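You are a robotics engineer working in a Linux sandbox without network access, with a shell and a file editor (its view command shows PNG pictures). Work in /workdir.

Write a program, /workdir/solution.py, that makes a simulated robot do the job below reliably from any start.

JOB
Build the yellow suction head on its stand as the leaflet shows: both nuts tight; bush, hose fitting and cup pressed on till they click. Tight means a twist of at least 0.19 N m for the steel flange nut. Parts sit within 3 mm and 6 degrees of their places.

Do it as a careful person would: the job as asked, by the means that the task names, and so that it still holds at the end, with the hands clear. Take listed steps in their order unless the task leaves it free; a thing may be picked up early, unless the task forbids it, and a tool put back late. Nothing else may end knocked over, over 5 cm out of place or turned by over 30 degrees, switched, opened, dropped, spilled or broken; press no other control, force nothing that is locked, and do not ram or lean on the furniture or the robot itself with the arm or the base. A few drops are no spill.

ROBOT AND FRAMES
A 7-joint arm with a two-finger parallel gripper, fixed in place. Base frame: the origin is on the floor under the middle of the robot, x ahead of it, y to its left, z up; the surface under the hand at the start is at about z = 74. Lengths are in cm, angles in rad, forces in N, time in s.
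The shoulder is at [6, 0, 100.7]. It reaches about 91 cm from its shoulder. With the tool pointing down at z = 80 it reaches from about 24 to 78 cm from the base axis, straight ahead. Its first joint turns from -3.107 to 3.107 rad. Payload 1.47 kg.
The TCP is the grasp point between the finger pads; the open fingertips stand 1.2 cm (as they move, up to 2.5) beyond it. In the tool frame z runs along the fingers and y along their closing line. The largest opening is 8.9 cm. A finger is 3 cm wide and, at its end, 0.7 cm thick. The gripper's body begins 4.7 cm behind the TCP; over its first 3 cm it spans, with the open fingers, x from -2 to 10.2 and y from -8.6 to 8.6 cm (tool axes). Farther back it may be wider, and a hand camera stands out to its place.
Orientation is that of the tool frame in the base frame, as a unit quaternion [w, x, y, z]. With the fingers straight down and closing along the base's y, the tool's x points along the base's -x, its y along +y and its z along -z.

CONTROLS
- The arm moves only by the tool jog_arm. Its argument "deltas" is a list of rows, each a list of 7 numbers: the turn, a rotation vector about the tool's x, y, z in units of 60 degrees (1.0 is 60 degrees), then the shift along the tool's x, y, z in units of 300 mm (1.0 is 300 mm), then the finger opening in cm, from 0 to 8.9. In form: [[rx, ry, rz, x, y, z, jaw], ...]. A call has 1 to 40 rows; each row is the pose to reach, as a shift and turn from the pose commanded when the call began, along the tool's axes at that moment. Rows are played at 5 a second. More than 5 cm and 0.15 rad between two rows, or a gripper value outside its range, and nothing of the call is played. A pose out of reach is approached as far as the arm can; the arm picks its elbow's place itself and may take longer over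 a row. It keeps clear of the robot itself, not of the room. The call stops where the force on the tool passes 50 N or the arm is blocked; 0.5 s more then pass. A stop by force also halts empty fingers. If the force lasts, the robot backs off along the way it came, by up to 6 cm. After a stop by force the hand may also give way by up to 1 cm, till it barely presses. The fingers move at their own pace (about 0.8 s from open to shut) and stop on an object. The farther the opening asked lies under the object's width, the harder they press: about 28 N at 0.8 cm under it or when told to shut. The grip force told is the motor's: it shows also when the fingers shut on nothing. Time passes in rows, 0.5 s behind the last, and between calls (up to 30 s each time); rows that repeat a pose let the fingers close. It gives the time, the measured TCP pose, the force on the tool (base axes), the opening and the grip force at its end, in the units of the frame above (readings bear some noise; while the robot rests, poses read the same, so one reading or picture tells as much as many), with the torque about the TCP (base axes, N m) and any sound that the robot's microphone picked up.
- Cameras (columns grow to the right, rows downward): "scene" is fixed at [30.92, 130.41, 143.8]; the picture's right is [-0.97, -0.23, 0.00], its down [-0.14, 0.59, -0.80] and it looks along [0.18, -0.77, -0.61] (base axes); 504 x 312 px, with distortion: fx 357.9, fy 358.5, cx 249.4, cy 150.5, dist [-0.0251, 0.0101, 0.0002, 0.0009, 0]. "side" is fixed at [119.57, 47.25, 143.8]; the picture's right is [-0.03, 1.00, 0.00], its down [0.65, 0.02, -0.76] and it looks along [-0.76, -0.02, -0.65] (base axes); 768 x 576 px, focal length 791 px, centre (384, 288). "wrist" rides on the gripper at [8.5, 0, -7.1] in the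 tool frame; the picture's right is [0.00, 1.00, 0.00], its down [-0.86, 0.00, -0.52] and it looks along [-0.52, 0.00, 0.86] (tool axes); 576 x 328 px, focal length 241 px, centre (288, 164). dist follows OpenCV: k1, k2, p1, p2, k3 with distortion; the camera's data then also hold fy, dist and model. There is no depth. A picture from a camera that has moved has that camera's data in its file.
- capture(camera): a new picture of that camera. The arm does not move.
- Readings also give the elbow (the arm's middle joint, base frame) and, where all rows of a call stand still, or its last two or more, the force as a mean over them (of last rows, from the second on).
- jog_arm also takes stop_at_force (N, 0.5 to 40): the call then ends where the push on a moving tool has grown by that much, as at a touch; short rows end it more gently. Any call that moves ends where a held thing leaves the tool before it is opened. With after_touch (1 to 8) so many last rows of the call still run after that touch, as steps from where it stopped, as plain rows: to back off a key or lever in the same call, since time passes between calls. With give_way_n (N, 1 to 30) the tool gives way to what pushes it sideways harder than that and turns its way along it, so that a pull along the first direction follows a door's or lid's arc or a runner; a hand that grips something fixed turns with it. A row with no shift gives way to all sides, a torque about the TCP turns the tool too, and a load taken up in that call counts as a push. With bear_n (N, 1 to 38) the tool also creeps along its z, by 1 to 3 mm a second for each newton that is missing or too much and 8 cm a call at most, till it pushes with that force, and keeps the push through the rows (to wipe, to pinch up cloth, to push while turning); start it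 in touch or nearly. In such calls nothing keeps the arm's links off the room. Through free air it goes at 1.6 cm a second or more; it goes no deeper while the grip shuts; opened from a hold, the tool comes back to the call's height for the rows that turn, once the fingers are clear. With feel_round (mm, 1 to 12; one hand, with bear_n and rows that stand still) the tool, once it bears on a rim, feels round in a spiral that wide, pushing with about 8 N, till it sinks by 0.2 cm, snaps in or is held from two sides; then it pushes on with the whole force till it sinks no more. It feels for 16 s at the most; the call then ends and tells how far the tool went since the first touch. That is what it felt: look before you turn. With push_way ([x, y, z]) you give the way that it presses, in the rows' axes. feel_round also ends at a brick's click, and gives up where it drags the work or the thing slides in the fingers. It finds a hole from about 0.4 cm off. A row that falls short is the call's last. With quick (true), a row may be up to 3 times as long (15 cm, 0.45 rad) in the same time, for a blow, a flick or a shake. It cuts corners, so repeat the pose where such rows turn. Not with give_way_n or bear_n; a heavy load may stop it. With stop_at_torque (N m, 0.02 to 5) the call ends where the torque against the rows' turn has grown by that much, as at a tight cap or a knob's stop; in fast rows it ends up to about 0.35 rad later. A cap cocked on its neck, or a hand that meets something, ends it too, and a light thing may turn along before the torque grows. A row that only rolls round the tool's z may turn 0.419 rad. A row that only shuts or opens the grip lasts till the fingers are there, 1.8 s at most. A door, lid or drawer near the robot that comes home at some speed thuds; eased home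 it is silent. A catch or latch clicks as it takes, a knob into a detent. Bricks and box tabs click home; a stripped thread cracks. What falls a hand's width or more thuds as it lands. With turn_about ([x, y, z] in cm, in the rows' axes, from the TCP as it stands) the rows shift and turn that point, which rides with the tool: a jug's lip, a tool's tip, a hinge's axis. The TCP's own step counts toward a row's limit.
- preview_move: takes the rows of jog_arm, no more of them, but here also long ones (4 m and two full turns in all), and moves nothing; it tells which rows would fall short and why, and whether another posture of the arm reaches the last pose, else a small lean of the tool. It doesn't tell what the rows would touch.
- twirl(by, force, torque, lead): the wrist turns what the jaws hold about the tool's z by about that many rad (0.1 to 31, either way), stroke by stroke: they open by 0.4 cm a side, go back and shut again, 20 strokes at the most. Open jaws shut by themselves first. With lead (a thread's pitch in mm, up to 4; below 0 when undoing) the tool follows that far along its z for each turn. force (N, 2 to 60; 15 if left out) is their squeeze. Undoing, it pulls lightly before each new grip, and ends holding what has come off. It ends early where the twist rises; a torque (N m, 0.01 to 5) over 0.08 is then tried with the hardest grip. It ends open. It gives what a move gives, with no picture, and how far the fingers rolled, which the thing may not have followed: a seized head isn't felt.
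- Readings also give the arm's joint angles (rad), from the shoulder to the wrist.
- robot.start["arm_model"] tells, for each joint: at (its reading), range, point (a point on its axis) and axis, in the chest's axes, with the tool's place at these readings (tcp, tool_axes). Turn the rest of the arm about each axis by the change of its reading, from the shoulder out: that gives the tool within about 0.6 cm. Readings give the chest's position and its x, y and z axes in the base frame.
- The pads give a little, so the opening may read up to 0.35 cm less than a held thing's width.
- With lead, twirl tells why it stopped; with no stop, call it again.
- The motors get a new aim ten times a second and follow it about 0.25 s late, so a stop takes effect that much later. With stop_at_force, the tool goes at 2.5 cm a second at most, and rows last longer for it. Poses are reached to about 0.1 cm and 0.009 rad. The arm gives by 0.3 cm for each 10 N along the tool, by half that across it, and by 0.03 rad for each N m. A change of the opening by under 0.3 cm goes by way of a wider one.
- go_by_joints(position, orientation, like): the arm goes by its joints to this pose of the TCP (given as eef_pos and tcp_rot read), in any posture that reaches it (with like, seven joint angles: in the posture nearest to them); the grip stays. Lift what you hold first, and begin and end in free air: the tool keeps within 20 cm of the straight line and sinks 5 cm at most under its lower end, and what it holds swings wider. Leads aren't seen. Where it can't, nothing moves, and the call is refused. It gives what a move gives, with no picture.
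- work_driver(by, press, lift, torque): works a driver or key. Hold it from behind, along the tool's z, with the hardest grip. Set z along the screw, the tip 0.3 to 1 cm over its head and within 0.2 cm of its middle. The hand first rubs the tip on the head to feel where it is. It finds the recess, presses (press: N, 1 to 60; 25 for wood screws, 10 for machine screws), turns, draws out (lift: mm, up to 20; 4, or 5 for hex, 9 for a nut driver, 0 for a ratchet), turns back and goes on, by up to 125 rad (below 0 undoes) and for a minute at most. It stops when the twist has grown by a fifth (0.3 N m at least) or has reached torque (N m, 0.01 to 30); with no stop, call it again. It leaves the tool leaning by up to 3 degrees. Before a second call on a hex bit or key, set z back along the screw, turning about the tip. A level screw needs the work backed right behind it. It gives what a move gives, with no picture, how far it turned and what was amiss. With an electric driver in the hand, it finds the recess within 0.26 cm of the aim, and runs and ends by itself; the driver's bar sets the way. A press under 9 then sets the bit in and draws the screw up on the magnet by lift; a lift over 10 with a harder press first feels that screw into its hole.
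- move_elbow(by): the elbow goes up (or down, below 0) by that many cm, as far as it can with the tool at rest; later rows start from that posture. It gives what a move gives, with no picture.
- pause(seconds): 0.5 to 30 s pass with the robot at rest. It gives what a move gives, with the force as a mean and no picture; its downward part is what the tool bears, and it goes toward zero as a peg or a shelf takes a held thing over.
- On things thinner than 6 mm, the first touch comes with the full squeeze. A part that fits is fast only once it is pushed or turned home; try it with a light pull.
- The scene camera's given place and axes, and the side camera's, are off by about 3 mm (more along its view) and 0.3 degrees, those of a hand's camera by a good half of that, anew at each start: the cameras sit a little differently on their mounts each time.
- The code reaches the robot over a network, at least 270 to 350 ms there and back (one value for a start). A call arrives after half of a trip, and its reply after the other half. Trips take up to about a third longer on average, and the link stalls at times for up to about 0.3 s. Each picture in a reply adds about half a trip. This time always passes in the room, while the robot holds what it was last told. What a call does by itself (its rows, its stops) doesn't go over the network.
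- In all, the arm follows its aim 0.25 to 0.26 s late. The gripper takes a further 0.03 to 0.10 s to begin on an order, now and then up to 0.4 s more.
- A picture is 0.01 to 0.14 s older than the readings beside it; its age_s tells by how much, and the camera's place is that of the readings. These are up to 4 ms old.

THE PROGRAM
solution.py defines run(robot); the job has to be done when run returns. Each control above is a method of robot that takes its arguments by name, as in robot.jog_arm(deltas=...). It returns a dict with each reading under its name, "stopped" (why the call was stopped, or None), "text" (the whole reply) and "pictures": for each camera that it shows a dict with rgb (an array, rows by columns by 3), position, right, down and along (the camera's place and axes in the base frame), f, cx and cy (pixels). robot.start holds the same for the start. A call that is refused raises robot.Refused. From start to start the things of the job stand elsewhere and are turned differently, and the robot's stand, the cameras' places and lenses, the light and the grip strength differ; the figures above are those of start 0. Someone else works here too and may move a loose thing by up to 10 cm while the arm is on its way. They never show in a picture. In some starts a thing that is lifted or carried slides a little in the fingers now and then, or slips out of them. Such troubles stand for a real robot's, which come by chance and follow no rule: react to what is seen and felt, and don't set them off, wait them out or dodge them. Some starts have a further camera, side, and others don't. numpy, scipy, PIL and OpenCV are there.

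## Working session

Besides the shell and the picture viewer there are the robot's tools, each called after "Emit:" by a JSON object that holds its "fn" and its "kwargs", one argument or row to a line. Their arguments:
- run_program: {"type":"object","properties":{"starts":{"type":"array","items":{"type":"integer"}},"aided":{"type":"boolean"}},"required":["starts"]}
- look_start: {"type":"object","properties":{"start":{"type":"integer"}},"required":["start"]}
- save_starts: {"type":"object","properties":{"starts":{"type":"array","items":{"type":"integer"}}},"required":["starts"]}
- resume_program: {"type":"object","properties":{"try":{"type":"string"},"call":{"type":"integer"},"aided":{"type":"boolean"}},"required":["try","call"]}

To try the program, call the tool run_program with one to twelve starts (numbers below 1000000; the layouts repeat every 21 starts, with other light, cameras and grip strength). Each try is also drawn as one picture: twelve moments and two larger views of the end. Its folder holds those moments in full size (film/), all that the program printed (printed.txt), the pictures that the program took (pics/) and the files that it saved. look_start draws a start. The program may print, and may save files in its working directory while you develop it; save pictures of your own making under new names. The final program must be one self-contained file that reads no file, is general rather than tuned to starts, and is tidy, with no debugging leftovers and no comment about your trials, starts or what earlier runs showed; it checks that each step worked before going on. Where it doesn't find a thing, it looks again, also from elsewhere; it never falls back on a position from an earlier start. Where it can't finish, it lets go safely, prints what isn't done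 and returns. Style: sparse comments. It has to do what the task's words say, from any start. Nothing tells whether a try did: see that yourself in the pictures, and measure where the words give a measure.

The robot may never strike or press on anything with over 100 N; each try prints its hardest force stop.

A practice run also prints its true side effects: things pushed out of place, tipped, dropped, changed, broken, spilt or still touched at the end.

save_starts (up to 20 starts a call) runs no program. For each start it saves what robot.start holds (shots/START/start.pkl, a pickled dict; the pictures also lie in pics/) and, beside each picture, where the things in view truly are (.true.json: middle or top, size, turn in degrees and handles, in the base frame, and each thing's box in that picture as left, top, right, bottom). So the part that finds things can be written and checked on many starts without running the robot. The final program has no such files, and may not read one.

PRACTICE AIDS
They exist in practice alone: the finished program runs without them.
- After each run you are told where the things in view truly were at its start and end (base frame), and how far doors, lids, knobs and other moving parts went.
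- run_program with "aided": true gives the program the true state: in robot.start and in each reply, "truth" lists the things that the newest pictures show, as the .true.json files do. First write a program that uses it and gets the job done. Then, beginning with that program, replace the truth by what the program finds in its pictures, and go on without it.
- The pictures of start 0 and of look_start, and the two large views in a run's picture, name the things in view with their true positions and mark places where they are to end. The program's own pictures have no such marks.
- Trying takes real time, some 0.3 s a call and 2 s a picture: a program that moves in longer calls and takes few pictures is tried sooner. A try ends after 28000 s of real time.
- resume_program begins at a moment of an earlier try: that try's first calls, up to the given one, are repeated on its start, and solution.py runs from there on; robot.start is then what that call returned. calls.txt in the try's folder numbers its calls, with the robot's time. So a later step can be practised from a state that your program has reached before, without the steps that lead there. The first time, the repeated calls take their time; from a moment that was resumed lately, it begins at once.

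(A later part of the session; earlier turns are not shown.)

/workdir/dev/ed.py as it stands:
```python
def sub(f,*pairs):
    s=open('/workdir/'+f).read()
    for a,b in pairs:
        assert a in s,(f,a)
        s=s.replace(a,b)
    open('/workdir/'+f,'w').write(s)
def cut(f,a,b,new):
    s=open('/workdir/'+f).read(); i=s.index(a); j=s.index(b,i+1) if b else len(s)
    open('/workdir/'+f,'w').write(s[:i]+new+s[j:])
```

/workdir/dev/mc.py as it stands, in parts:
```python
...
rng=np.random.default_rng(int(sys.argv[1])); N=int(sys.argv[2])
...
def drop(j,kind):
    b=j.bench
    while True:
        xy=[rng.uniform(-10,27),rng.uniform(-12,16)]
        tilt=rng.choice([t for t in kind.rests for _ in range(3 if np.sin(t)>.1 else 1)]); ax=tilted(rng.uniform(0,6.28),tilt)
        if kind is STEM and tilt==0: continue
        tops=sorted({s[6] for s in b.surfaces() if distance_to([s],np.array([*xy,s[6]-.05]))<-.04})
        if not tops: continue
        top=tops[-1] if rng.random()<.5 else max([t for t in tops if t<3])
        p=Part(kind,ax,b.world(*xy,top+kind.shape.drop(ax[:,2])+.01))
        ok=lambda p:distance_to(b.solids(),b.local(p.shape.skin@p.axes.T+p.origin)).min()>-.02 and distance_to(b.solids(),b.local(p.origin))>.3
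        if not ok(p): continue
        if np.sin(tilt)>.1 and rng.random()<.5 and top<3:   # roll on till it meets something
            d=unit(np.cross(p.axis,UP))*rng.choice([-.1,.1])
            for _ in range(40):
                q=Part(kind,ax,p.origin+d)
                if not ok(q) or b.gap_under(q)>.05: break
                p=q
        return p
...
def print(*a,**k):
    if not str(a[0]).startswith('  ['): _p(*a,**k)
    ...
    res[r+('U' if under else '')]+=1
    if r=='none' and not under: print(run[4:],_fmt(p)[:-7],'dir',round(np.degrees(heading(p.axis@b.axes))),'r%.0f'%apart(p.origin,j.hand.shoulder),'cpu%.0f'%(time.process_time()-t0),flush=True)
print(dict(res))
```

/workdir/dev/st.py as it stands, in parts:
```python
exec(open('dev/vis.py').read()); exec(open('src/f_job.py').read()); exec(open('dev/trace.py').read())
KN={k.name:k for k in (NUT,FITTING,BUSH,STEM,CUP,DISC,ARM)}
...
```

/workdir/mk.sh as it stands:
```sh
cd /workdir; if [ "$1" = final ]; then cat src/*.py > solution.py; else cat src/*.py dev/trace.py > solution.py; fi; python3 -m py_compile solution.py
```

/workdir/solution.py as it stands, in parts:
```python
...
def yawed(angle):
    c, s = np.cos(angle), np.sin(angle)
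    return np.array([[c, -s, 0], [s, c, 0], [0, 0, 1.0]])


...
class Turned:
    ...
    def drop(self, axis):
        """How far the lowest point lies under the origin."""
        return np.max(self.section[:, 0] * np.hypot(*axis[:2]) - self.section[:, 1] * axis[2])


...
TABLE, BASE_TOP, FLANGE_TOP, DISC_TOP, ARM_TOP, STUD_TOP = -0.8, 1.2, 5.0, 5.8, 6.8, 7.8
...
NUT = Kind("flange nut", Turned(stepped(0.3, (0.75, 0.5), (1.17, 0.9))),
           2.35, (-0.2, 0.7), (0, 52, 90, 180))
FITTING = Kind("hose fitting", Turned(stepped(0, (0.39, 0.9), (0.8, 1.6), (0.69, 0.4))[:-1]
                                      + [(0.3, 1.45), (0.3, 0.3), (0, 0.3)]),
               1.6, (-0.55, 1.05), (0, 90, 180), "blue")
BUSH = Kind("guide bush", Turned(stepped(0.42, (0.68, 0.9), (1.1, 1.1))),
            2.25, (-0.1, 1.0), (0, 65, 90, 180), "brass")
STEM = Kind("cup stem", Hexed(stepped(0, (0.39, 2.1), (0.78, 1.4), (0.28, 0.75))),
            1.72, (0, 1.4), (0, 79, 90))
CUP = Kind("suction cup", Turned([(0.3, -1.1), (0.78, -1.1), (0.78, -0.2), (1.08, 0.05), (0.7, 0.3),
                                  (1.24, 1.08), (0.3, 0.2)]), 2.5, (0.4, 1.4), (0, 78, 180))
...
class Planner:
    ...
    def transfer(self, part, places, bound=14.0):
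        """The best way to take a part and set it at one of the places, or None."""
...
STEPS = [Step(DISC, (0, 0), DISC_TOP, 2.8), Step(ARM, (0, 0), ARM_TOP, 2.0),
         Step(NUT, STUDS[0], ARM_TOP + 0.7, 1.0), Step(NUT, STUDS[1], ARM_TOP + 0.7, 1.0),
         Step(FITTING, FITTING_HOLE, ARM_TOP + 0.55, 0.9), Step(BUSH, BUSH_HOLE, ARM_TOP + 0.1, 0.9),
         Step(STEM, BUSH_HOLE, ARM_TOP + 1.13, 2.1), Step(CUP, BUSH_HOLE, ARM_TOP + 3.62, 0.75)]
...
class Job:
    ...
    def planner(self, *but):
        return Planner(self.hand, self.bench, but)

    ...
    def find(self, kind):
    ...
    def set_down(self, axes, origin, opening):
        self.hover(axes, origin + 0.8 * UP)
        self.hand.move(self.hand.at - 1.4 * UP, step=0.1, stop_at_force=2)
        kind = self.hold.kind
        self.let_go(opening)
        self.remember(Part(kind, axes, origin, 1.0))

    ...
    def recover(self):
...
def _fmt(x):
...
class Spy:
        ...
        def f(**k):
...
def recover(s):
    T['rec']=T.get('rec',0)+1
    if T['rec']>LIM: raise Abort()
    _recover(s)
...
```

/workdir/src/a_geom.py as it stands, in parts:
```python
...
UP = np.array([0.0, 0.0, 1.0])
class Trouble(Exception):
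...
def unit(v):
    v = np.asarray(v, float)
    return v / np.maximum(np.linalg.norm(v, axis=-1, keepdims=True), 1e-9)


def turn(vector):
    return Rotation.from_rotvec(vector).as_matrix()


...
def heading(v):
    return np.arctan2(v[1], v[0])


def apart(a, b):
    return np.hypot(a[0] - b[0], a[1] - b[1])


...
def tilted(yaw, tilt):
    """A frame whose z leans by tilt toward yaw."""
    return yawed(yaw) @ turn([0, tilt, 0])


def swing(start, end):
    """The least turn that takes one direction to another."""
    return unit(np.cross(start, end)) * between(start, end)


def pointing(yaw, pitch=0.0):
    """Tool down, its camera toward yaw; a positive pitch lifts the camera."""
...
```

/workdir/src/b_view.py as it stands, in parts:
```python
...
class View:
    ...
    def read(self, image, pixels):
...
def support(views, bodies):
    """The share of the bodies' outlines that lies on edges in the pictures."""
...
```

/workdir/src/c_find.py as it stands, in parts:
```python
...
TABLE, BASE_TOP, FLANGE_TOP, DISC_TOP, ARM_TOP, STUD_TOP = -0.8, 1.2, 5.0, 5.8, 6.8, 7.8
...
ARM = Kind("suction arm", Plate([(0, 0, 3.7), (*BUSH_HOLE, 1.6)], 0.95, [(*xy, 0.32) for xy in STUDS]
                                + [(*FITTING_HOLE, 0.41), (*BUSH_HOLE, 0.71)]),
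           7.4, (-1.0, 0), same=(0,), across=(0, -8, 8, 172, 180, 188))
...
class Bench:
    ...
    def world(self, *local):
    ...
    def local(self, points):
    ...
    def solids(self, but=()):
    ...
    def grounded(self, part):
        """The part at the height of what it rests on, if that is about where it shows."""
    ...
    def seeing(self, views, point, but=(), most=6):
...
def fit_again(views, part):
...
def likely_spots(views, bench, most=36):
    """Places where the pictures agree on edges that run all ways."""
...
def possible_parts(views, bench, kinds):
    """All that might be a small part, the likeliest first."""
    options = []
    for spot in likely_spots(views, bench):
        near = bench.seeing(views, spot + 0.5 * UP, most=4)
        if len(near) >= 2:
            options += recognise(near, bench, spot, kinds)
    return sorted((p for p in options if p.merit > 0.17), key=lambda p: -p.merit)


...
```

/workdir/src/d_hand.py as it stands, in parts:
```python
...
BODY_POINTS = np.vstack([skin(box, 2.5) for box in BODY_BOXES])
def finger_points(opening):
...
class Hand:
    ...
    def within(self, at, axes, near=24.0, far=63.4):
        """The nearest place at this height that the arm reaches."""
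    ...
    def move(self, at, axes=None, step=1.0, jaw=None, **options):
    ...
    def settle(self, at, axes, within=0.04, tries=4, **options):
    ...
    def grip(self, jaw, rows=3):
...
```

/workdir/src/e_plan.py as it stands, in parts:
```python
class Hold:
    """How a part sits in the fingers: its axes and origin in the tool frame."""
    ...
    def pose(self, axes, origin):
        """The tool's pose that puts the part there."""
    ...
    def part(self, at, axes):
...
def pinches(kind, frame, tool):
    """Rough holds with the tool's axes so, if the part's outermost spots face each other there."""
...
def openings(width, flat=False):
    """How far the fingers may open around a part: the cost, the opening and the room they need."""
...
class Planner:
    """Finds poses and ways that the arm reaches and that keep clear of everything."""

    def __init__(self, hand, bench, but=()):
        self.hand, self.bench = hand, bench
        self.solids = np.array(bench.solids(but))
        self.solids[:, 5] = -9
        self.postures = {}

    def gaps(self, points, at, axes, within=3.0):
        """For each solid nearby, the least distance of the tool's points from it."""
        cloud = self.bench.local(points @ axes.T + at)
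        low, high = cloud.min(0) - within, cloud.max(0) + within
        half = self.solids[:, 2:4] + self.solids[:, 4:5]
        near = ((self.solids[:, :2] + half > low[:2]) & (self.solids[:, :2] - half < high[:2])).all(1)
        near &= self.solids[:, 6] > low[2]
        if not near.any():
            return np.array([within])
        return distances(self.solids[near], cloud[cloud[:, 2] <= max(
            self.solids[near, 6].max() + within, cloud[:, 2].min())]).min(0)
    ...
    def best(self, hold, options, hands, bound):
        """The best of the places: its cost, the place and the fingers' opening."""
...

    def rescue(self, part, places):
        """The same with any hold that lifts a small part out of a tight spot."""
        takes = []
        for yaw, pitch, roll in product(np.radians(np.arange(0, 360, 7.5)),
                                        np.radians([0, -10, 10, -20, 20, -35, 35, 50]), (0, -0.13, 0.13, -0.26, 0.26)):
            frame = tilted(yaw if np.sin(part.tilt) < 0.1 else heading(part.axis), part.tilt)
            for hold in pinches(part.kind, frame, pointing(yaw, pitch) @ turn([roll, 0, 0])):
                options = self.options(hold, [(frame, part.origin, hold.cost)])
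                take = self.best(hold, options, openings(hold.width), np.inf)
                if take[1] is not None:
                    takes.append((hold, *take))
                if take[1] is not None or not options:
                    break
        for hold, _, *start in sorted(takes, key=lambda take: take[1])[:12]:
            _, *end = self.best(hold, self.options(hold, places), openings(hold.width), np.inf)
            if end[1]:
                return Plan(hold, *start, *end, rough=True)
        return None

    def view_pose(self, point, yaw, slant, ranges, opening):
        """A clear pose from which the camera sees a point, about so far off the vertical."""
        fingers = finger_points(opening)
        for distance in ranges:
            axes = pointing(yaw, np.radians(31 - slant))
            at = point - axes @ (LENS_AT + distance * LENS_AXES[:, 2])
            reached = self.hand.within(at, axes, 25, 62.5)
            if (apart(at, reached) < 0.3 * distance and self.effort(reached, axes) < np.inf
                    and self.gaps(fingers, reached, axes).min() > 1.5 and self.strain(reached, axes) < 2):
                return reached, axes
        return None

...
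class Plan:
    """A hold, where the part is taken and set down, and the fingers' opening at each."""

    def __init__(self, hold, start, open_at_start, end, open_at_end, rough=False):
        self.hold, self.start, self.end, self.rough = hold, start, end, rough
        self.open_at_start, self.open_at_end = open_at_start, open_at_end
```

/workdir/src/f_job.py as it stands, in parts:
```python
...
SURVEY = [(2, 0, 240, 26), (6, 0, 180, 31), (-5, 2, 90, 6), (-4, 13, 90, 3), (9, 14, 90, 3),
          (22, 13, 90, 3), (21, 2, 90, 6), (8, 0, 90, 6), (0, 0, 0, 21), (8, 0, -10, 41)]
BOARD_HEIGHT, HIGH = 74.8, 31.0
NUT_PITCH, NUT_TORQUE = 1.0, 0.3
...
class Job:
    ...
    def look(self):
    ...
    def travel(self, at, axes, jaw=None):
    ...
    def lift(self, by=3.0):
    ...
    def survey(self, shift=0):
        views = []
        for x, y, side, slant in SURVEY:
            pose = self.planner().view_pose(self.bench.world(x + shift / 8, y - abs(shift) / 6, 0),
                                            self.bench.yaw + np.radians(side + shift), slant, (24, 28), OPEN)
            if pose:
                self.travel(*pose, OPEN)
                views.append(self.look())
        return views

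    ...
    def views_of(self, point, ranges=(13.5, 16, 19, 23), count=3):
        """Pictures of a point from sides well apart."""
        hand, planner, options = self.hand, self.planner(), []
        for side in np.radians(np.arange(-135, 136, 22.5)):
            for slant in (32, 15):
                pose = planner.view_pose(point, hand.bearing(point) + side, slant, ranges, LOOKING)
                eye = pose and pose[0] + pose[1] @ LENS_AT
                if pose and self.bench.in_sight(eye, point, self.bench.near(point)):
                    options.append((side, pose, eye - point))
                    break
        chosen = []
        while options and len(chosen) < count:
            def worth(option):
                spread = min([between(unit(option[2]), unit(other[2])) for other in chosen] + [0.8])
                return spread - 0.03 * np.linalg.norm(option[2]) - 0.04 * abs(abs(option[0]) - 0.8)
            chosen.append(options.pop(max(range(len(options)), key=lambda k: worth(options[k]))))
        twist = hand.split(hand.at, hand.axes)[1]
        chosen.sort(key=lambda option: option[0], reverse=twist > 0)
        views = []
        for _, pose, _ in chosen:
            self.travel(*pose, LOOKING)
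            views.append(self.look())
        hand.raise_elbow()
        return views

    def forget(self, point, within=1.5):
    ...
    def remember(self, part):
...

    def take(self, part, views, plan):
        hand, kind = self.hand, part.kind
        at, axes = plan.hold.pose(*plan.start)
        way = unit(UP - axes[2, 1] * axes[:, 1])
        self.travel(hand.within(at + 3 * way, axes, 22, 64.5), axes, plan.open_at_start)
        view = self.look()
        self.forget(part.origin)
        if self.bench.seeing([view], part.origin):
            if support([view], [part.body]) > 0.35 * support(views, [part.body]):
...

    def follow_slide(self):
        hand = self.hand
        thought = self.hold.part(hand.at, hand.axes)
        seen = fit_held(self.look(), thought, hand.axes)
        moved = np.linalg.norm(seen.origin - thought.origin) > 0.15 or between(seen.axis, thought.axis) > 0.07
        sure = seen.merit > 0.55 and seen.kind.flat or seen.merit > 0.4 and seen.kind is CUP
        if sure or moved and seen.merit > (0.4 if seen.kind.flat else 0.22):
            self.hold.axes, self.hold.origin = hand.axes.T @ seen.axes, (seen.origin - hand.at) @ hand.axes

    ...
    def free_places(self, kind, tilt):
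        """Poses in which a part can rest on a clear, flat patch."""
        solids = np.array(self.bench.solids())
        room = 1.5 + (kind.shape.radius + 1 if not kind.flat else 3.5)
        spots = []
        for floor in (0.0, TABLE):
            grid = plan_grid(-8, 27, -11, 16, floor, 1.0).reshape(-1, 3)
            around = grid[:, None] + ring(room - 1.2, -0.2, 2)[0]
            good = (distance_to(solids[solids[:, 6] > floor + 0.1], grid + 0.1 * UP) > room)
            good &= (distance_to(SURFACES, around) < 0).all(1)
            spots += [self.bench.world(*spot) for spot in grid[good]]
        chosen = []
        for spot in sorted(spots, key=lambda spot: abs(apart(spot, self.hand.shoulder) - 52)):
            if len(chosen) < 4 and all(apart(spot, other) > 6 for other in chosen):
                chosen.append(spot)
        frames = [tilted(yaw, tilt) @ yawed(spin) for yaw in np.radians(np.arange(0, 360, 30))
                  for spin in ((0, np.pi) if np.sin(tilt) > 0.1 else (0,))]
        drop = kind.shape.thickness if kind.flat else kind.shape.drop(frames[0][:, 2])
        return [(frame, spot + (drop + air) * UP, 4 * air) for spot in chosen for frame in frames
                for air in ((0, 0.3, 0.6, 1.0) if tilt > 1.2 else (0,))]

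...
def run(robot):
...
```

```bash
cd /workdir; head -13 runs/023_start11/printed.txt | cut -c1-170; grep -c "at its end" runs/023_start11/log.txt; head -8 runs/023_start11/log.txt | cut -c1-170
```

```text
1 [ 25. -10.   5.] tw0.4 lean75 there q[ 2.12 -1.81 -2.  2.62 -0.04 -0.65 -1.94] un0 back q[0.91 0.51 0.01 1.57 0.01 1.06 1.66] un 1 elbow 91.72
2 [13. 10.  5.] tw1.3 lean55 there q[ 0.17 1.29 0.83 1.07 0.19 1.06 -1.78] un0 back q[ 0.61 0.59 0.47 1.51 -0.29 1.12 -0.78] un 0 elbow 105.29
3 [11. -2. 11.] tw-0.5 lean90 there q[ 1.16 0.54 0.03 2.3 -2.33 1.37 2.91] un0 back q[ 0.62 0.56 0.44 1.55 -0.28 1.09 -1.21] un 0 elbow 122.84
4 [17.  3.  5.] tw0.8 lean69 there q[-0.42 1.27 1.19 1.99 0.76 0.14 -2.24] un0 back q[ 0.85 0.53 0.09 1.54 -0.04 1.08 1.25] un 0 elbow 107.44
5 [12. -2. 11.] tw-0.1 lean86 there q[ 1.66 1.19 -0.78 2.3  0.32 -1.42 0.74] un0 back q[ 0.56 0.59 0.52 1.52 -0.34 1.12 -1.03] un 0 elbow 108.17
6 [10. -2. 11.] tw-0.8 lean76 there q[ 1.19 0.48 0.04 2.14 -1.89 1.14 2.63] un0 back q[ 0.62 0.6  0.41 1.48 -0.23 1.13 0.64] un 0 elbow 122.25
7 [12. -1. 12.] tw0.5 lean58 there q[-0.4  0.91 1.16 2.38 -0.15 -0.31 -0.95] un0 back q[ 0.48 0.63 0.64 1.51 -0.41 1.14 -0.66] un 0 elbow 116.98
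8 [13.  0. 12.] tw1.6 lean57 there q[-0.1  1.14 1.04 1.39 0.06 1.24 -1.83] un0 back q[ 0.67 0.58 0.35 1.49 -0.2  1.12 0.69] un 0 elbow 110.43
9 [13. -1. 11.] tw1.1 lean72 there q[-0.5  1.26 1.24 1.97 0.26 0.56 -1.87] un0 back q[ 0.61 0.6  0.44 1.48 -0.27 1.14 0.16] un 0 elbow 108.08
10 [13. -1. 11.] tw0.9 lean88 there q[-0.66 1.68 1.32 2.12 0.15 0.31 -1.97] un0 back q[ 0.71 0.54 0.27 1.55 -0.14 1.08 1.3 ] un 0 elbow 96.12
11 [13. -1. 11.] tw1.0 lean77 there q[-0.56 1.34 1.28 2.07 0.33 0.4 -1.94] un0 back q[ 0.74 0.53 0.23 1.56 -0.11 1.07 1.54] un 0 elbow 105.71
12 [10. -1. 11.] tw-1.0 lean63 there q[ 1.28 0.52 -0.06 1.94 -1.4  1.06 2.36] un0 back q[ 0.58 0.58 0.5  1.53 -0.32 1.11 -0.93] un 0 elbow 122.81
13 [10. -1. 11.] tw-0.9 lean69 there q[ 1.24 0.49 -0.02 2.04 -1.63 1.08 2.48] un0 back q[ 0.58 0.6  0.5  1.51 -0.31 1.12 -0.72] un 0 elbow 122.48
16
    [4] jog_a {} at[10.26 -0.53 14.28] F[ 0.2 -0.3  0.1] w3.99 out of reach, approached as far as the arm can: row 31 (row 31: joint 1 at its end (1 is at the shoulder); 
    [5] jog_a {} at[10.21 -0.53 14.31] F[ 0.9  0.  -0.3] w3.99 out of reach, approached as far as the arm can: row 2 (row 2: joint 1 at its end (1 is at the shoulder); sh
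    [6] jog_a {'stop_at_force': 10} at[10.3  -0.51 16.58] F[-0.1 -1.  -0.4] w3.99 out of reach, approached as far as the arm can: row 4 (row 4: joint 1 at its end (1 is a
    [7] jog_a {'stop_at_force': 10} at[10.48 -0.52 18.17] F[ 0.7 -0.1 -0.3] w3.99 out of reach, approached as far as the arm can: row 3 (row 3: joint 1 at its end (1 is a
    [8] jog_a {'stop_at_force': 10} at[10.65 -0.5  19.77] F[-0.7  0.  -0.6] w3.99 out of reach, approached as far as the arm can: row 3 (row 3: joint 1 at its end (1 is a
    [9] jog_a {'stop_at_force': 10} at[10.65 -0.48 20.61] F[ 0.3  0.6 -0.9] w3.99 out of reach, approached as far as the arm can: row 2 (row 2: joint 1 at its end (1 is a
    [10] jog_a {'stop_at_force': 10} at[10.94 -0.41 22.18] F[-0.3 -0.2  0. ] w3.99 out of reach, approached as far as the arm can: row 3 (row 3: joint 1 at its end (1 is 
    [11] jog_a {'stop_at_force': 10} at[11.06 -0.41 23.14] F[ 0.5 -0.9  0.7] w3.99 out of reach, approached as far as the arm can: row 2 (row 2: joint 1 at its end (1 is 
```

```bash
cd /workdir && cat > /tmp/e.py <<'E'
exec(open('dev/ed.py').read())
sub('src/e_plan.py',
('''    """Finds poses and ways that the arm reaches and that keep clear of everything."""

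    def __init__(self, hand, bench, but=()):
        self.hand, self.bench = hand, bench
        self.solids = np.array(bench.solids(but))
        self.solids[:, 5] = -9
''','''    """Finds poses and ways that the arm reaches and that keep clear of everything.

    The room under an overhang counts only with beneath.
    """

    def __init__(self, hand, bench, but=(), beneath=False):
        self.hand, self.bench = hand, bench
        self.solids = np.array(bench.solids(but))
        if not beneath:
            self.solids[:, 5] = -9
'''))
cut('src/e_plan.py','    def rescue(self','    def view_pose(self','''    def way_out(self, beneath, hold, at, axes, opening):
        """The least level shift that brings the hand and the part out from under things, or None."""
        points = np.vstack([BODY_POINTS, finger_points(opening), hold.points() + 0.25 * UP @ axes])
        back = unit(np.cross(axes[:, 1], UP))
        for way in (back, -back):
            for far in np.arange(0, 8, 0.5):
                if far and beneath.gaps(points, at + far * way, axes).min() < 0.05:
                    break
                if self.gaps(points, at + far * way + 0.2 * UP, axes).min() > 0.1:
                    return (far + 0.5) * way if far else np.zeros(3)
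        return None

    def rescue(self, part, places):
        """Like transfer, with any hold that gets a small part out of a tight spot."""
        takes, beneath = [], Planner(self.hand, self.bench, [part], beneath=True)
        for yaw, pitch, roll in product(np.radians(np.arange(0, 360, 7.5)),
                                        np.radians([0, -10, 10, -20, 20, -35, 35, 48, 58]),
                                        np.radians([0, -7, 7, -15, 15])):
            frame = tilted(yaw if np.sin(part.tilt) < 0.1 else heading(part.axis), part.tilt)
            for hold in pinches(part.kind, frame, pointing(yaw, pitch) @ turn([roll, 0, 0])):
                options = beneath.options(hold, [(frame, part.origin, hold.cost)])
                cost, place, opening = beneath.best(hold, options, openings(hold.width), np.inf)
                aside = place and self.way_out(beneath, hold, *hold.pose(*place), opening)
                if aside is not None:
                    takes.append((cost + 0.3 * np.linalg.norm(aside), hold, place, opening, aside))
                if place or not options:
                    break
        for _, hold, place, opening, aside in sorted(takes, key=lambda take: take[0])[:12]:
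            _, *end = self.best(hold, self.options(hold, places), openings(hold.width), np.inf)
            if end[1]:
                return Plan(hold, place, opening, *end, aside)
        return None

''')
sub('src/e_plan.py',
('''    """A hold, where the part is taken and set down, and the fingers' opening at each."""

    def __init__(self, hold, start, open_at_start, end, open_at_end, rough=False):
        self.hold, self.start, self.end, self.rough = hold, start, end, rough
''','''    """A hold, where the part is taken and set down, and the fingers' opening at each.

    A rough hold also has aside: from how far to the side the hand comes in.
    """

    def __init__(self, hold, start, open_at_start, end, open_at_end, aside=None):
        self.hold, self.start, self.end, self.rough = hold, start, end, aside is not None
        self.aside = aside if self.rough else np.zeros(3)
'''))
cut('src/f_job.py','    def take(self','    def follow_slide','''    def look_again(self, part, views):
        """A last look from right over a part."""
        view = self.look()
        self.forget(part.origin)
        if self.bench.seeing([view], part.origin):
            if support([view], [part.body]) > 0.35 * support(views, [part.body]):
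                views = views + [view]
            elif all(apart(part.origin, place) > 0.4 for place in self.missed_at):
                self.missed_at.append(part.origin)
                raise Trouble(f"the {part.kind.name} isn't where it was")
        return self.bench.grounded(fit_again(views, part))

    def close_on(self, part, plan, at, axes):
        hand, name = self.hand, part.kind.name
        hand.move(at, axes, step=0.3, stop_at_force=4)
        if hand.stopped and np.linalg.norm(hand.at - at) > 0.3:
            raise Trouble(f"the fingers met something beside the {name}")
        if not hand.stopped:
            hand.settle(at, axes, stop_at_force=4)
        hand.grip(plan.hold.width - 1.3, 5)
        if not (-0.8 if plan.rough else -0.3) < hand.width - plan.hold.width < 0.3:
            hand.grip(plan.open_at_start)
            raise Trouble(f"the grip on the {name} failed")
        x, _, z = (part.origin - hand.at) @ hand.axes
        self.hold = Hold(part.kind, plan.hold.axes, [x, plan.hold.origin[1], z], hand.width)

    def take(self, part, views, plan):
        hand = self.hand
        at, axes = plan.hold.pose(*plan.start)
        way = unit(UP - axes[2, 1] * axes[:, 1])
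        self.travel(hand.within(at + plan.aside + 3 * way, axes, 22, 64.5), axes, plan.open_at_start)
        seen = self.look_again(part, views)
        change = seen.axes @ part.axes.T if part.kind.flat else turn(swing(part.axis, seen.axis))
        at, axes = plan.hold.pose(change @ plan.start[0], seen.origin)
        try:
            if plan.aside.any():
                hand.move(at + plan.aside + 0.1 * UP, axes, step=0.3, stop_at_force=4)
            self.close_on(seen, plan, at, axes)
        finally:
            if plan.aside.any():
                hand.move(at + plan.aside + 0.3 * UP, step=0.3, stop_at_force=8)
            if not self.hold:
                self.remember(seen)
        self.lift()

''')
sub('src/f_job.py',
('for slant in (32, 15):','for slant in (32, 15, 52):'),
('''BOARD_HEIGHT, HIGH''','''UNDER_THE_ARM = [(7, 0, 222, 52), (7, 0, 318, 52), (9, 0, 0, 55), (7, 0, 50, 52), (7, 0, 125, 52)]
BOARD_HEIGHT, HIGH'''),
('for x, y, side, slant in SURVEY:','for x, y, side, slant in SURVEY + (UNDER_THE_ARM if shift and len(self.built) > 1 else []):'),
('''        for spot in sorted(spots, key=lambda spot: abs(apart(spot, self.hand.shoulder) - 52)):
            if len(chosen) < 4 and all(apart(spot, other) > 6 for other in chosen):
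                chosen.append(spot)
''','''        for radius in (52, 52, 52, 62, 62):
            spots = [spot for spot in spots if all(apart(spot, other) > 6 for other in chosen)]
            chosen += sorted(spots, key=lambda spot: abs(apart(spot, self.hand.shoulder) - radius))[:1]
'''))
sub('src/c_find.py',
('''    options = []
    for spot in likely_spots(views, bench):
''','''    options, spots = [], likely_spots(views, bench)
    if any(part.kind is ARM and bench.local(part.origin)[2] > FLANGE_TOP for part in bench.parts):
        spots += [bench.world(x, y, BASE_TOP + 0.5) for x in (4, 6.2, 8.4, 10.6, 12.8) for y in (-2.2, 0, 2.2)]
    for spot in spots:
'''))
sub('dev/mc.py',("if r=='none' and not under:","if r=='none' or r=='rough' and plan.aside.any():"),("print(run[4:],","print(r,r=='rough' and plan.aside@b.axes,run[4:],"),
("rng.uniform(-10,27),rng.uniform(-12,16)]","rng.uniform(-10,27),rng.uniform(-12,16)] if len(sys.argv)<4 else [rng.uniform(-5,14),rng.uniform(-4.5,4.5)]"),
("top=tops[-1] if rng.random()<.5 else","top=tops[-1] if rng.random()<.5 and len(sys.argv)<4 else"))
E
python3 /tmp/e.py && (timeout 575 python3 dev/mc.py 1 22 u > /tmp/m1.txt &  timeout 575 python3 dev/mc.py 2 22 u > /tmp/m2.txt; wait); cat /tmp/m1.txt /tmp/m2.txt
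```

```text
rough [ 2.91 -2.75  0.  ] start3 <ting [11.28  0.38  2.01] t90 dir 26 r65 cpu14
none False start0 <stem [2.03 2.75 1.99] t90 dir -54 r62 cpu2
rough [1.49 0.13 0.  ] start9 <stem [13.43  0.14  2.  ] t79 dir 87 r56 cpu8
rough [2.98 1.83 0.  ] start29 <bush [11.2   0.84  2.31] t90 dir -13 r56 cpu17
rough [-0.2  -1.49  0.  ] start3 <bush [-1.36 -3.77  2.31] t90 dir -7 r64 cpu15
rough [-0.97  0.26  0.  ] start9 < cup [-4.53  1.56  2.29] t180 dir 16 r56 cpu10
rough [ 0.26 -1.98  0.  ] start19 <ting [ 7.55 -2.29  2.66] t180 dir -38 r52 cpu16
rough [-0.79  0.61  0.  ] start29 < cup [-3.81  2.93  2.29] t180 dir 104 r61 cpu8
none False start16 <stem [7.61 1.07 2.  ] t79 dir -172 r61 cpu2
none False start3 <ting [2.39 3.27 2.01] t90 dir -88 r69 cpu2
none False start9 < nut [3.   1.48 2.38] t90 dir -151 r56 cpu8
none False start29 <ting [8.1  0.   2.66] t180 dir 73 r55 cpu17
rough [ 5.45 -0.72  0.  ] start16 <bush [9.61 0.23 2.21] t180 dir 32 r60 cpu15
none False start0 <stem [-1.18  4.39  1.99] t90 dir -42 r64 cpu2
rough [ 0.93 -0.36  0.  ] start9 <bush [13.46 -1.93  2.31] t90 dir -156 r54 cpu22
rough [-0.72 -0.69  0.  ] start19 <stem [-4.68 -1.77  2.  ] t79 dir 139 r54 cpu8
{'roughU': 7, 'noneU': 6, 'direct': 2, 'directU': 3, 'rough': 4}
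rough [ 0.  -1.5  0. ] start3 < cup [ 8.84 -2.81  2.29] t180 dir 144 r62 cpu15
rough [-0.  -1.5  0. ] start0 < nut [ 5.68 -3.15  2.38] t90 dir -74 r56 cpu16
rough [0.92 0.38 0.  ] start9 <ting [13.38  1.65  2.01] t90 dir 112 r57 cpu13
rough [3.82 1.18 0.  ] start16 < nut [11.14  1.3   2.26] t52 dir -129 r61 cpu17
none False start3 <ting [3.33 3.53 2.01] t90 dir -17 r69 cpu2
none False start9 < cup [3.54 1.1  2.26] t78 dir 116 r56 cpu4
none False start29 <ting [6.79 0.04 2.01] t90 dir -45 r56 cpu7
none False start16 < cup [10.29  2.92  2.26] t78 dir -30 r62 cpu4
none False start3 <bush [6.5  4.21 2.31] t90 dir 3 r70 cpu2
{'roughU': 4, 'half': 4, 'noneU': 3, 'direct': 3, 'rough': 3, 'directU': 3, 'none': 2}
```

```bash
cd /workdir && cat > dev/stage.py <<'E'

_b2=Job.build
def _b3(j,step):
    if step is STEPS[1]:
        rng=np.random.default_rng(int(j.bench.origin.sum()*1e4)); kinds=[NUT,FITTING,BUSH,STEM,CUP]; rng.shuffle(kinds)
        spots=[(rng.uniform(10.5,12),rng.uniform(-1,1),BASE_TOP,None),(rng.uniform(5.5,6.5),rng.uniform(-2.8,-1.5),BASE_TOP,None),(rng.uniform(0,12),-4.9,0,-1),(rng.uniform(14,24),7.9,TABLE,1)]
        for kind,(x,y,z,wall) in zip(kinds,spots):
            try:
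                part,views=j.find(kind); plan=None
                for tilt in ([90,78,65] if wall or kind is STEM or rng.random()<.5 else [])+[0]:
                    t=min(kind.rests,key=lambda r:abs(r-np.radians(tilt))); yy=y+(wall or 0)*(kind.shape.radius+rng.uniform(.7,1))
                    fr=[j.bench.axes@tilted(a,t)@yawed(s) for a in ((0,np.pi) if wall and tilt else np.arange(0,6.2,.5)) for s in (0,np.pi)]
                    plan=j.planner(part).transfer(part,[(f,j.bench.world(x,yy,z+kind.shape.drop(f[:,2])+air),4*air) for f in fr for air in (0,.3,.6,1)],20)
                    if plan: break
                if plan: j.take(part,views,plan); j.set_down(*plan.end,plan.open_at_end); print('STAGED',_fmt(j.hints[0])); j.hints.pop(0)
            except Trouble as t: print('stage',t); j.recover()
    _b2(j,step)
Job.build=_b3
LIM=16
E
sh mk.sh; cat dev/stage.py >> solution.py; python3 -c "import solution"
```

```text
(no output)
```

Emit:
{"fn": "run_program", "kwargs": {
  "starts": [7,15,23,38],
  "aided": true
}}

```text
start 7: the program ran to its end; ended at 1756 s after 538 calls; force stops 0; side effects: none; picture: runs/024_start7/film.png
truly, at the start (base frame, cm): flange disc middle [43.5, 29.4, 75.2], turned -35.0 degrees; suction arm middle [21.8, 57.6, 76.1], turned 45.0 degrees; cup stem middle [49.1, 42.0, 76.9], turned 102.0 degrees; steel flange nut middle [23.5, 46.8, 75.5], turned -45.0 degrees; steel flange nut middle [27.7, 42.6, 75.5], turned -45.0 degrees; guide bush middle [48.2, 35.2, 75.8], turned -97.0 degrees; hose fitting middle [53.5, 44.9, 75.4], turned 124.0 degrees; suction cup middle [31.9, 38.3, 75.9], turned -45.0 degrees; riser block middle [50.3, 21.7, 75.4], turned -43.0 degrees; jig plate middle [65.3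, 15.7, 77.1], turned -45.0 degrees; card jig board middle [65.0, 14.9, 75.1], turned -45.0 degrees; brass clamp nut middle [70.6, 0.6, 75.5], turned -45.0 degrees; end stop middle [74.6, 4.6, 75.8], turned -50.0 degrees; toe clamp middle [79.2, 8.5, 75.9], turned -45.0 degrees
truly, at the end (base frame, cm): flange disc middle [32.1, 50.9, 80.2], turned -45.0 degrees; suction arm middle [35.4, 47.5, 81.1], turned -45.0 degrees; cup stem middle [53.9, 42.9, 74.8], turned -47.0 degrees; steel flange nut middle [34.0, 45.0, 77.1], turned -107.0 degrees; steel flange nut middle [30.3, 49.1, 82.3], turned -43.0 degrees; guide bush middle [48.2, 35.2, 75.8], turned -97.0 degrees; hose fitting middle [30.8, 42.8, 76.2], turned 112.0 degrees; suction cup middle [39.7, 42.7, 77.1], turned -32.0 degrees; flange stand middle [35.3, 47.7, 78.7], turned -45.0 degrees; suction head board middle [34.6, 45.3, 75.5], turned -45.0 degrees; grey spacer middle [56.8, 54.5, 74.8], turned -45.0 degrees; riser block middle [50.3, 21.7, 75.4], turned -43.0 degrees; metal card middle [62.0, 53.8, 74.3], turned -45.0 degrees; grey spacer middle [61.0, 58.7, 74.8], turned -45.0 degrees
38 the flange disc isn't where it was
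46 looking for the flange disc
120 STAGED < cup [11.12 -0.38  2.3 ] t0 m1.00 e[-0.03 -0.02 -2.35] tt1>
146 STAGED < nut [ 5.7  -2.75  2.37] t90 m1.00 e[-0.03  0.05 -2.08] tt90>
171 STAGED <ting [ 4.69 -6.63  1.45] t0 m1.00 e[ 0.    0.12 -2.2 ] tt1>
198 STAGED <stem [20.58  9.67  0.98] t90 m1.00 e[ 0.06 -0.01 -2.27] tt90>
305 looking for the flange nut
351 looking for the flange nut
408 looking for the flange nut
442 no way to take the flange nut
456 no way to take the flange nut
469 no way to take the flange nut
482 no way to take the flange nut
496 no way to take the flange nut
509 no way to take the flange nut
523 no way to take the flange nut
536 no way to take the flange nut
536 gave up on the flange nut; not done: flange nut, hose fitting, guide bush, cup stem, suction cup

start 15: the program ran to its end; ended at 688 s after 265 calls; force stops 0; side effects: none; picture: runs/024_start15/film.png
truly, at the start (base frame, cm): flange disc middle [54.1, -2.5, 75.2], turned -35.0 degrees; suction arm middle [32.4, 25.8, 76.1], turned 45.0 degrees; cup stem middle [61.7, 10.2, 76.9], turned 163.0 degrees; steel flange nut middle [31.2, 15.4, 75.5], turned -131.0 degrees; steel flange nut middle [60.0, 17.7, 74.7], turned 46.0 degrees; guide bush middle [46.8, 2.3, 75.8], turned -45.0 degrees; hose fitting middle [55.4, 19.8, 75.4], turned -137.0 degrees; suction cup middle [42.6, 6.5, 75.9], turned -45.0 degrees; flange stand middle [45.9, 15.9, 78.7], turned -45.0 degrees; suction head board middle [45.2, 13.5, 75.5], turned -45.0 degrees; grey spacer middle [67.4, 22.7, 74.8], turned -45.0 degrees; riser block middle [61.0, -10.2, 75.4], turned -43.0 degrees; suction head leaflet middle [15.5, 41.6, 85.1], turned -46.0 degrees
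truly, at the end (base frame, cm): flange disc middle [42.7, 19.0, 80.2], turned -45.0 degrees; suction arm middle [32.4, 25.8, 76.1], turned 45.0 degrees; cup stem middle [61.7, 10.2, 76.9], turned 163.0 degrees; steel flange nut middle [45.5, 13.7, 77.1], turned 73.0 degrees; steel flange nut middle [60.0, 17.7, 74.7], turned 46.0 degrees; guide bush middle [65.1, 10.5, 75.1], turned -135.0 degrees; hose fitting middle [46.2, 6.7, 76.2], turned 158.0 degrees; suction cup middle [50.3, 11.8, 77.0], turned 36.0 degrees; flange stand middle [45.9, 15.9, 78.7], turned -45.0 degrees; suction head board middle [45.2, 13.4, 75.5], turned -45.0 degrees; grey spacer middle [67.4, 22.7, 74.8], turned -45.0 degrees; riser block middle [61.0, -10.2, 75.4], turned -43.0 degrees; metal card middle [72.6, 22.0, 74.3], turned -45.0 degrees; metal card middle [72.7, 21.9, 74.0], turned -45.0 degrees; grey spacer middle [71.6, 26.9, 74.8], turned -45.0 degrees
85 STAGED < cup [10.52  0.06  2.25] t78 m1.00 e[-0.06  0.06 -2.25] tt78>
111 STAGED < nut [ 5.73 -1.91  2.37] t90 m1.00 e[-0.04  0.04 -2.13] tt90>
135 STAGED <ting [11.16 -6.47  1.45] t0 m1.00 e[-0.02 -0.02 -2.15] tt1>
162 STAGED <bush [21.74  9.93  0.3 ] t90 m1.00 e[ 0.05 -0.1  -2.2 ] tt90>
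168 no way to take the suction arm
181 no way to take the suction arm
195 no way to take the suction arm
209 no way to take the suction arm
223 no way to take the suction arm
236 no way to take the suction arm
250 no way to take the suction arm
263 no way to take the suction arm
263 gave up on the suction arm; not done: suction arm, flange nut, flange nut, hose fitting, guide bush, cup stem, suction cup

start 23: the program ran to its end; ended at 1838 s after 601 calls; force stops 0; side effects: none; picture: runs/024_start23/film.png
truly, at the start (base frame, cm): flange disc middle [50.5, 29.4, 75.2], turned -35.0 degrees; suction arm middle [28.9, 57.6, 76.1], turned 45.0 degrees; cup stem middle [62.3, 40.9, 76.1], turned 20.0 degrees; steel flange nut middle [45.0, 55.7, 75.5], turned -43.0 degrees; steel flange nut middle [52.6, 54.1, 74.7], turned 7.0 degrees; guide bush middle [42.4, 31.7, 75.8], turned -128.0 degrees; hose fitting middle [52.0, 40.0, 76.2], turned -104.0 degrees; suction cup middle [34.9, 40.6, 75.9], turned -79.0 degrees; flange stand middle [42.3, 47.7, 78.7], turned -45.0 degrees; suction head leaflet middle [13.0, 74.2, 85.1], turned -47.0 degrees; suction head board middle [41.7, 45.3, 75.5], turned -45.0 degrees
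truly, at the end (base frame, cm): flange disc middle [39.1, 51.0, 80.2], turned -45.0 degrees; suction arm middle [42.4, 47.6, 81.1], turned -45.0 degrees; cup stem middle [47.3, 42.7, 82.7], turned -146.0 degrees; steel flange nut middle [37.4, 49.1, 82.3], turned -54.0 degrees; steel flange nut middle [40.9, 52.7, 82.3], turned 0.0 degrees; guide bush middle [47.2, 42.7, 81.7], turned 5.0 degrees; hose fitting middle [43.9, 46.1, 82.1], turned -10.0 degrees; suction cup middle [47.3, 42.7, 85.2], turned 14.0 degrees; flange stand middle [42.3, 47.7, 78.7], turned -45.0 degrees; suction head board middle [41.7, 45.3, 75.5], turned -45.0 degrees; grey spacer middle [63.9, 54.6, 74.8], turned -45.0 degrees; riser block middle [57.4, 21.7, 75.4], turned -43.0 degrees; metal card middle [69.1, 53.8, 74.3], turned -45.0 degrees; metal card middle [69.1, 53.8, 74.2], turned -45.0 degrees; metal card middle [69.1, 53.7, 74.0], turned -45.0 degrees; grey spacer middle [68.1, 58.7, 74.8], turned -45.0 degrees
38 the flange disc isn't where it was
45 looking for the flange disc
128 STAGED <stem [11.92 -0.26  1.98] t90 m1.00 e[-0.14  0.16 -2.16] tt90>
153 STAGED < cup [ 5.77 -2.29  2.3 ] t0 m1.00 e[ 0.08 -0.12 -2.14] tt2>
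180 STAGED <ting [ 7.46 -6.63  1.45] t0 m1.00 e[-0.    0.01 -2.09] tt1>
207 STAGED <bush [18.16  9.95  0.6 ] t90 m1.00 e[-0.01 -0.14 -2.14] tt90>
344 looking for the hose fitting

start 38: the program ran to its end; ended at 1783 s after 590 calls; force stops 0; side effects: none; picture: runs/024_start38/film.png
truly, at the start (base frame, cm): flange disc middle [52.9, 24.3, 75.2], turned -43.0 degrees; suction arm middle [32.5, 54.1, 76.1], turned 45.0 degrees; cup stem middle [65.1, 34.6, 76.9], turned -76.0 degrees; steel flange nut middle [33.3, 43.6, 75.5], turned -101.0 degrees; steel flange nut middle [40.2, 36.5, 75.5], turned -108.0 degrees; guide bush middle [54.5, 51.2, 75.0], turned -130.0 degrees; hose fitting middle [65.5, 39.7, 75.4], turned 18.0 degrees; suction cup middle [60.8, 47.8, 75.1], turned 104.0 degrees; suction head board middle [45.3, 41.7, 75.5], turned -45.0 degrees; flange stand middle [45.9, 44.2, 78.7], turned -45.0 degrees; riser block middle [61.0, 18.1, 75.4], turned -43.0 degrees; grey spacer middle [67.5, 51.0, 74.8], turned -45.0 degrees; jig plate middle [75.9, 12.2, 77.1], turned -45.0 degrees; card jig board middle [75.7, 11.3, 75.1], turned -45.0 degrees
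truly, at the end (base frame, cm): flange disc middle [42.7, 47.4, 80.2], turned -45.0 degrees; suction arm middle [46.0, 44.0, 81.1], turned -45.0 degrees; cup stem middle [50.8, 39.2, 82.7], turned -8.0 degrees; steel flange nut middle [40.9, 45.6, 82.3], turned -121.0 degrees; steel flange nut middle [44.4, 49.1, 82.3], turned 145.0 degrees; guide bush middle [50.8, 39.2, 81.7], turned 134.0 degrees; hose fitting middle [47.5, 42.5, 82.1], turned 108.0 degrees; suction cup middle [50.8, 39.2, 85.2], turned 76.0 degrees; flange stand middle [45.9, 44.2, 78.7], turned -45.0 degrees; suction head board middle [45.3, 41.7, 75.5], turned -45.0 degrees; grey spacer middle [67.5, 51.0, 74.8], turned -45.0 degrees; riser block middle [61.0, 18.1, 75.4], turned -43.0 degrees; metal card middle [72.6, 50.2, 74.3], turned -45.0 degrees; metal card middle [72.7, 50.1, 74.0], turned -45.0 degrees; grey spacer middle [71.6, 55.2, 74.8], turned -45.0 degrees
88 looking for the suction cup
132 looking for the suction cup
189 STAGED <stem [ 4.28 -6.58  1.78] t90 m1.00 e[-0.17 -0.29 -2.22] tt90>
214 STAGED < nut [19.28  9.86  1.25] t52 m1.00 e[ 0.15 -0.07 -2.06] tt52>
324 looking for the flange nut
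```

```bash
cd /workdir && ls && wc -l src/*.py && cat mk.sh
```

```text
__pycache__
dev
mk.sh
mont.py
pics
runs
shots
solution.py
src
src_old
start0
tab.py
v
  193 src/a_geom.py
  134 src/b_view.py
  463 src/c_find.py
  160 src/d_hand.py
  236 src/e_plan.py
  535 src/f_job.py
 1721 total
cd /workdir; if [ "$1" = final ]; then cat src/*.py > solution.py; else cat src/*.py dev/trace.py > solution.py; fi; python3 -m py_compile solution.py
```

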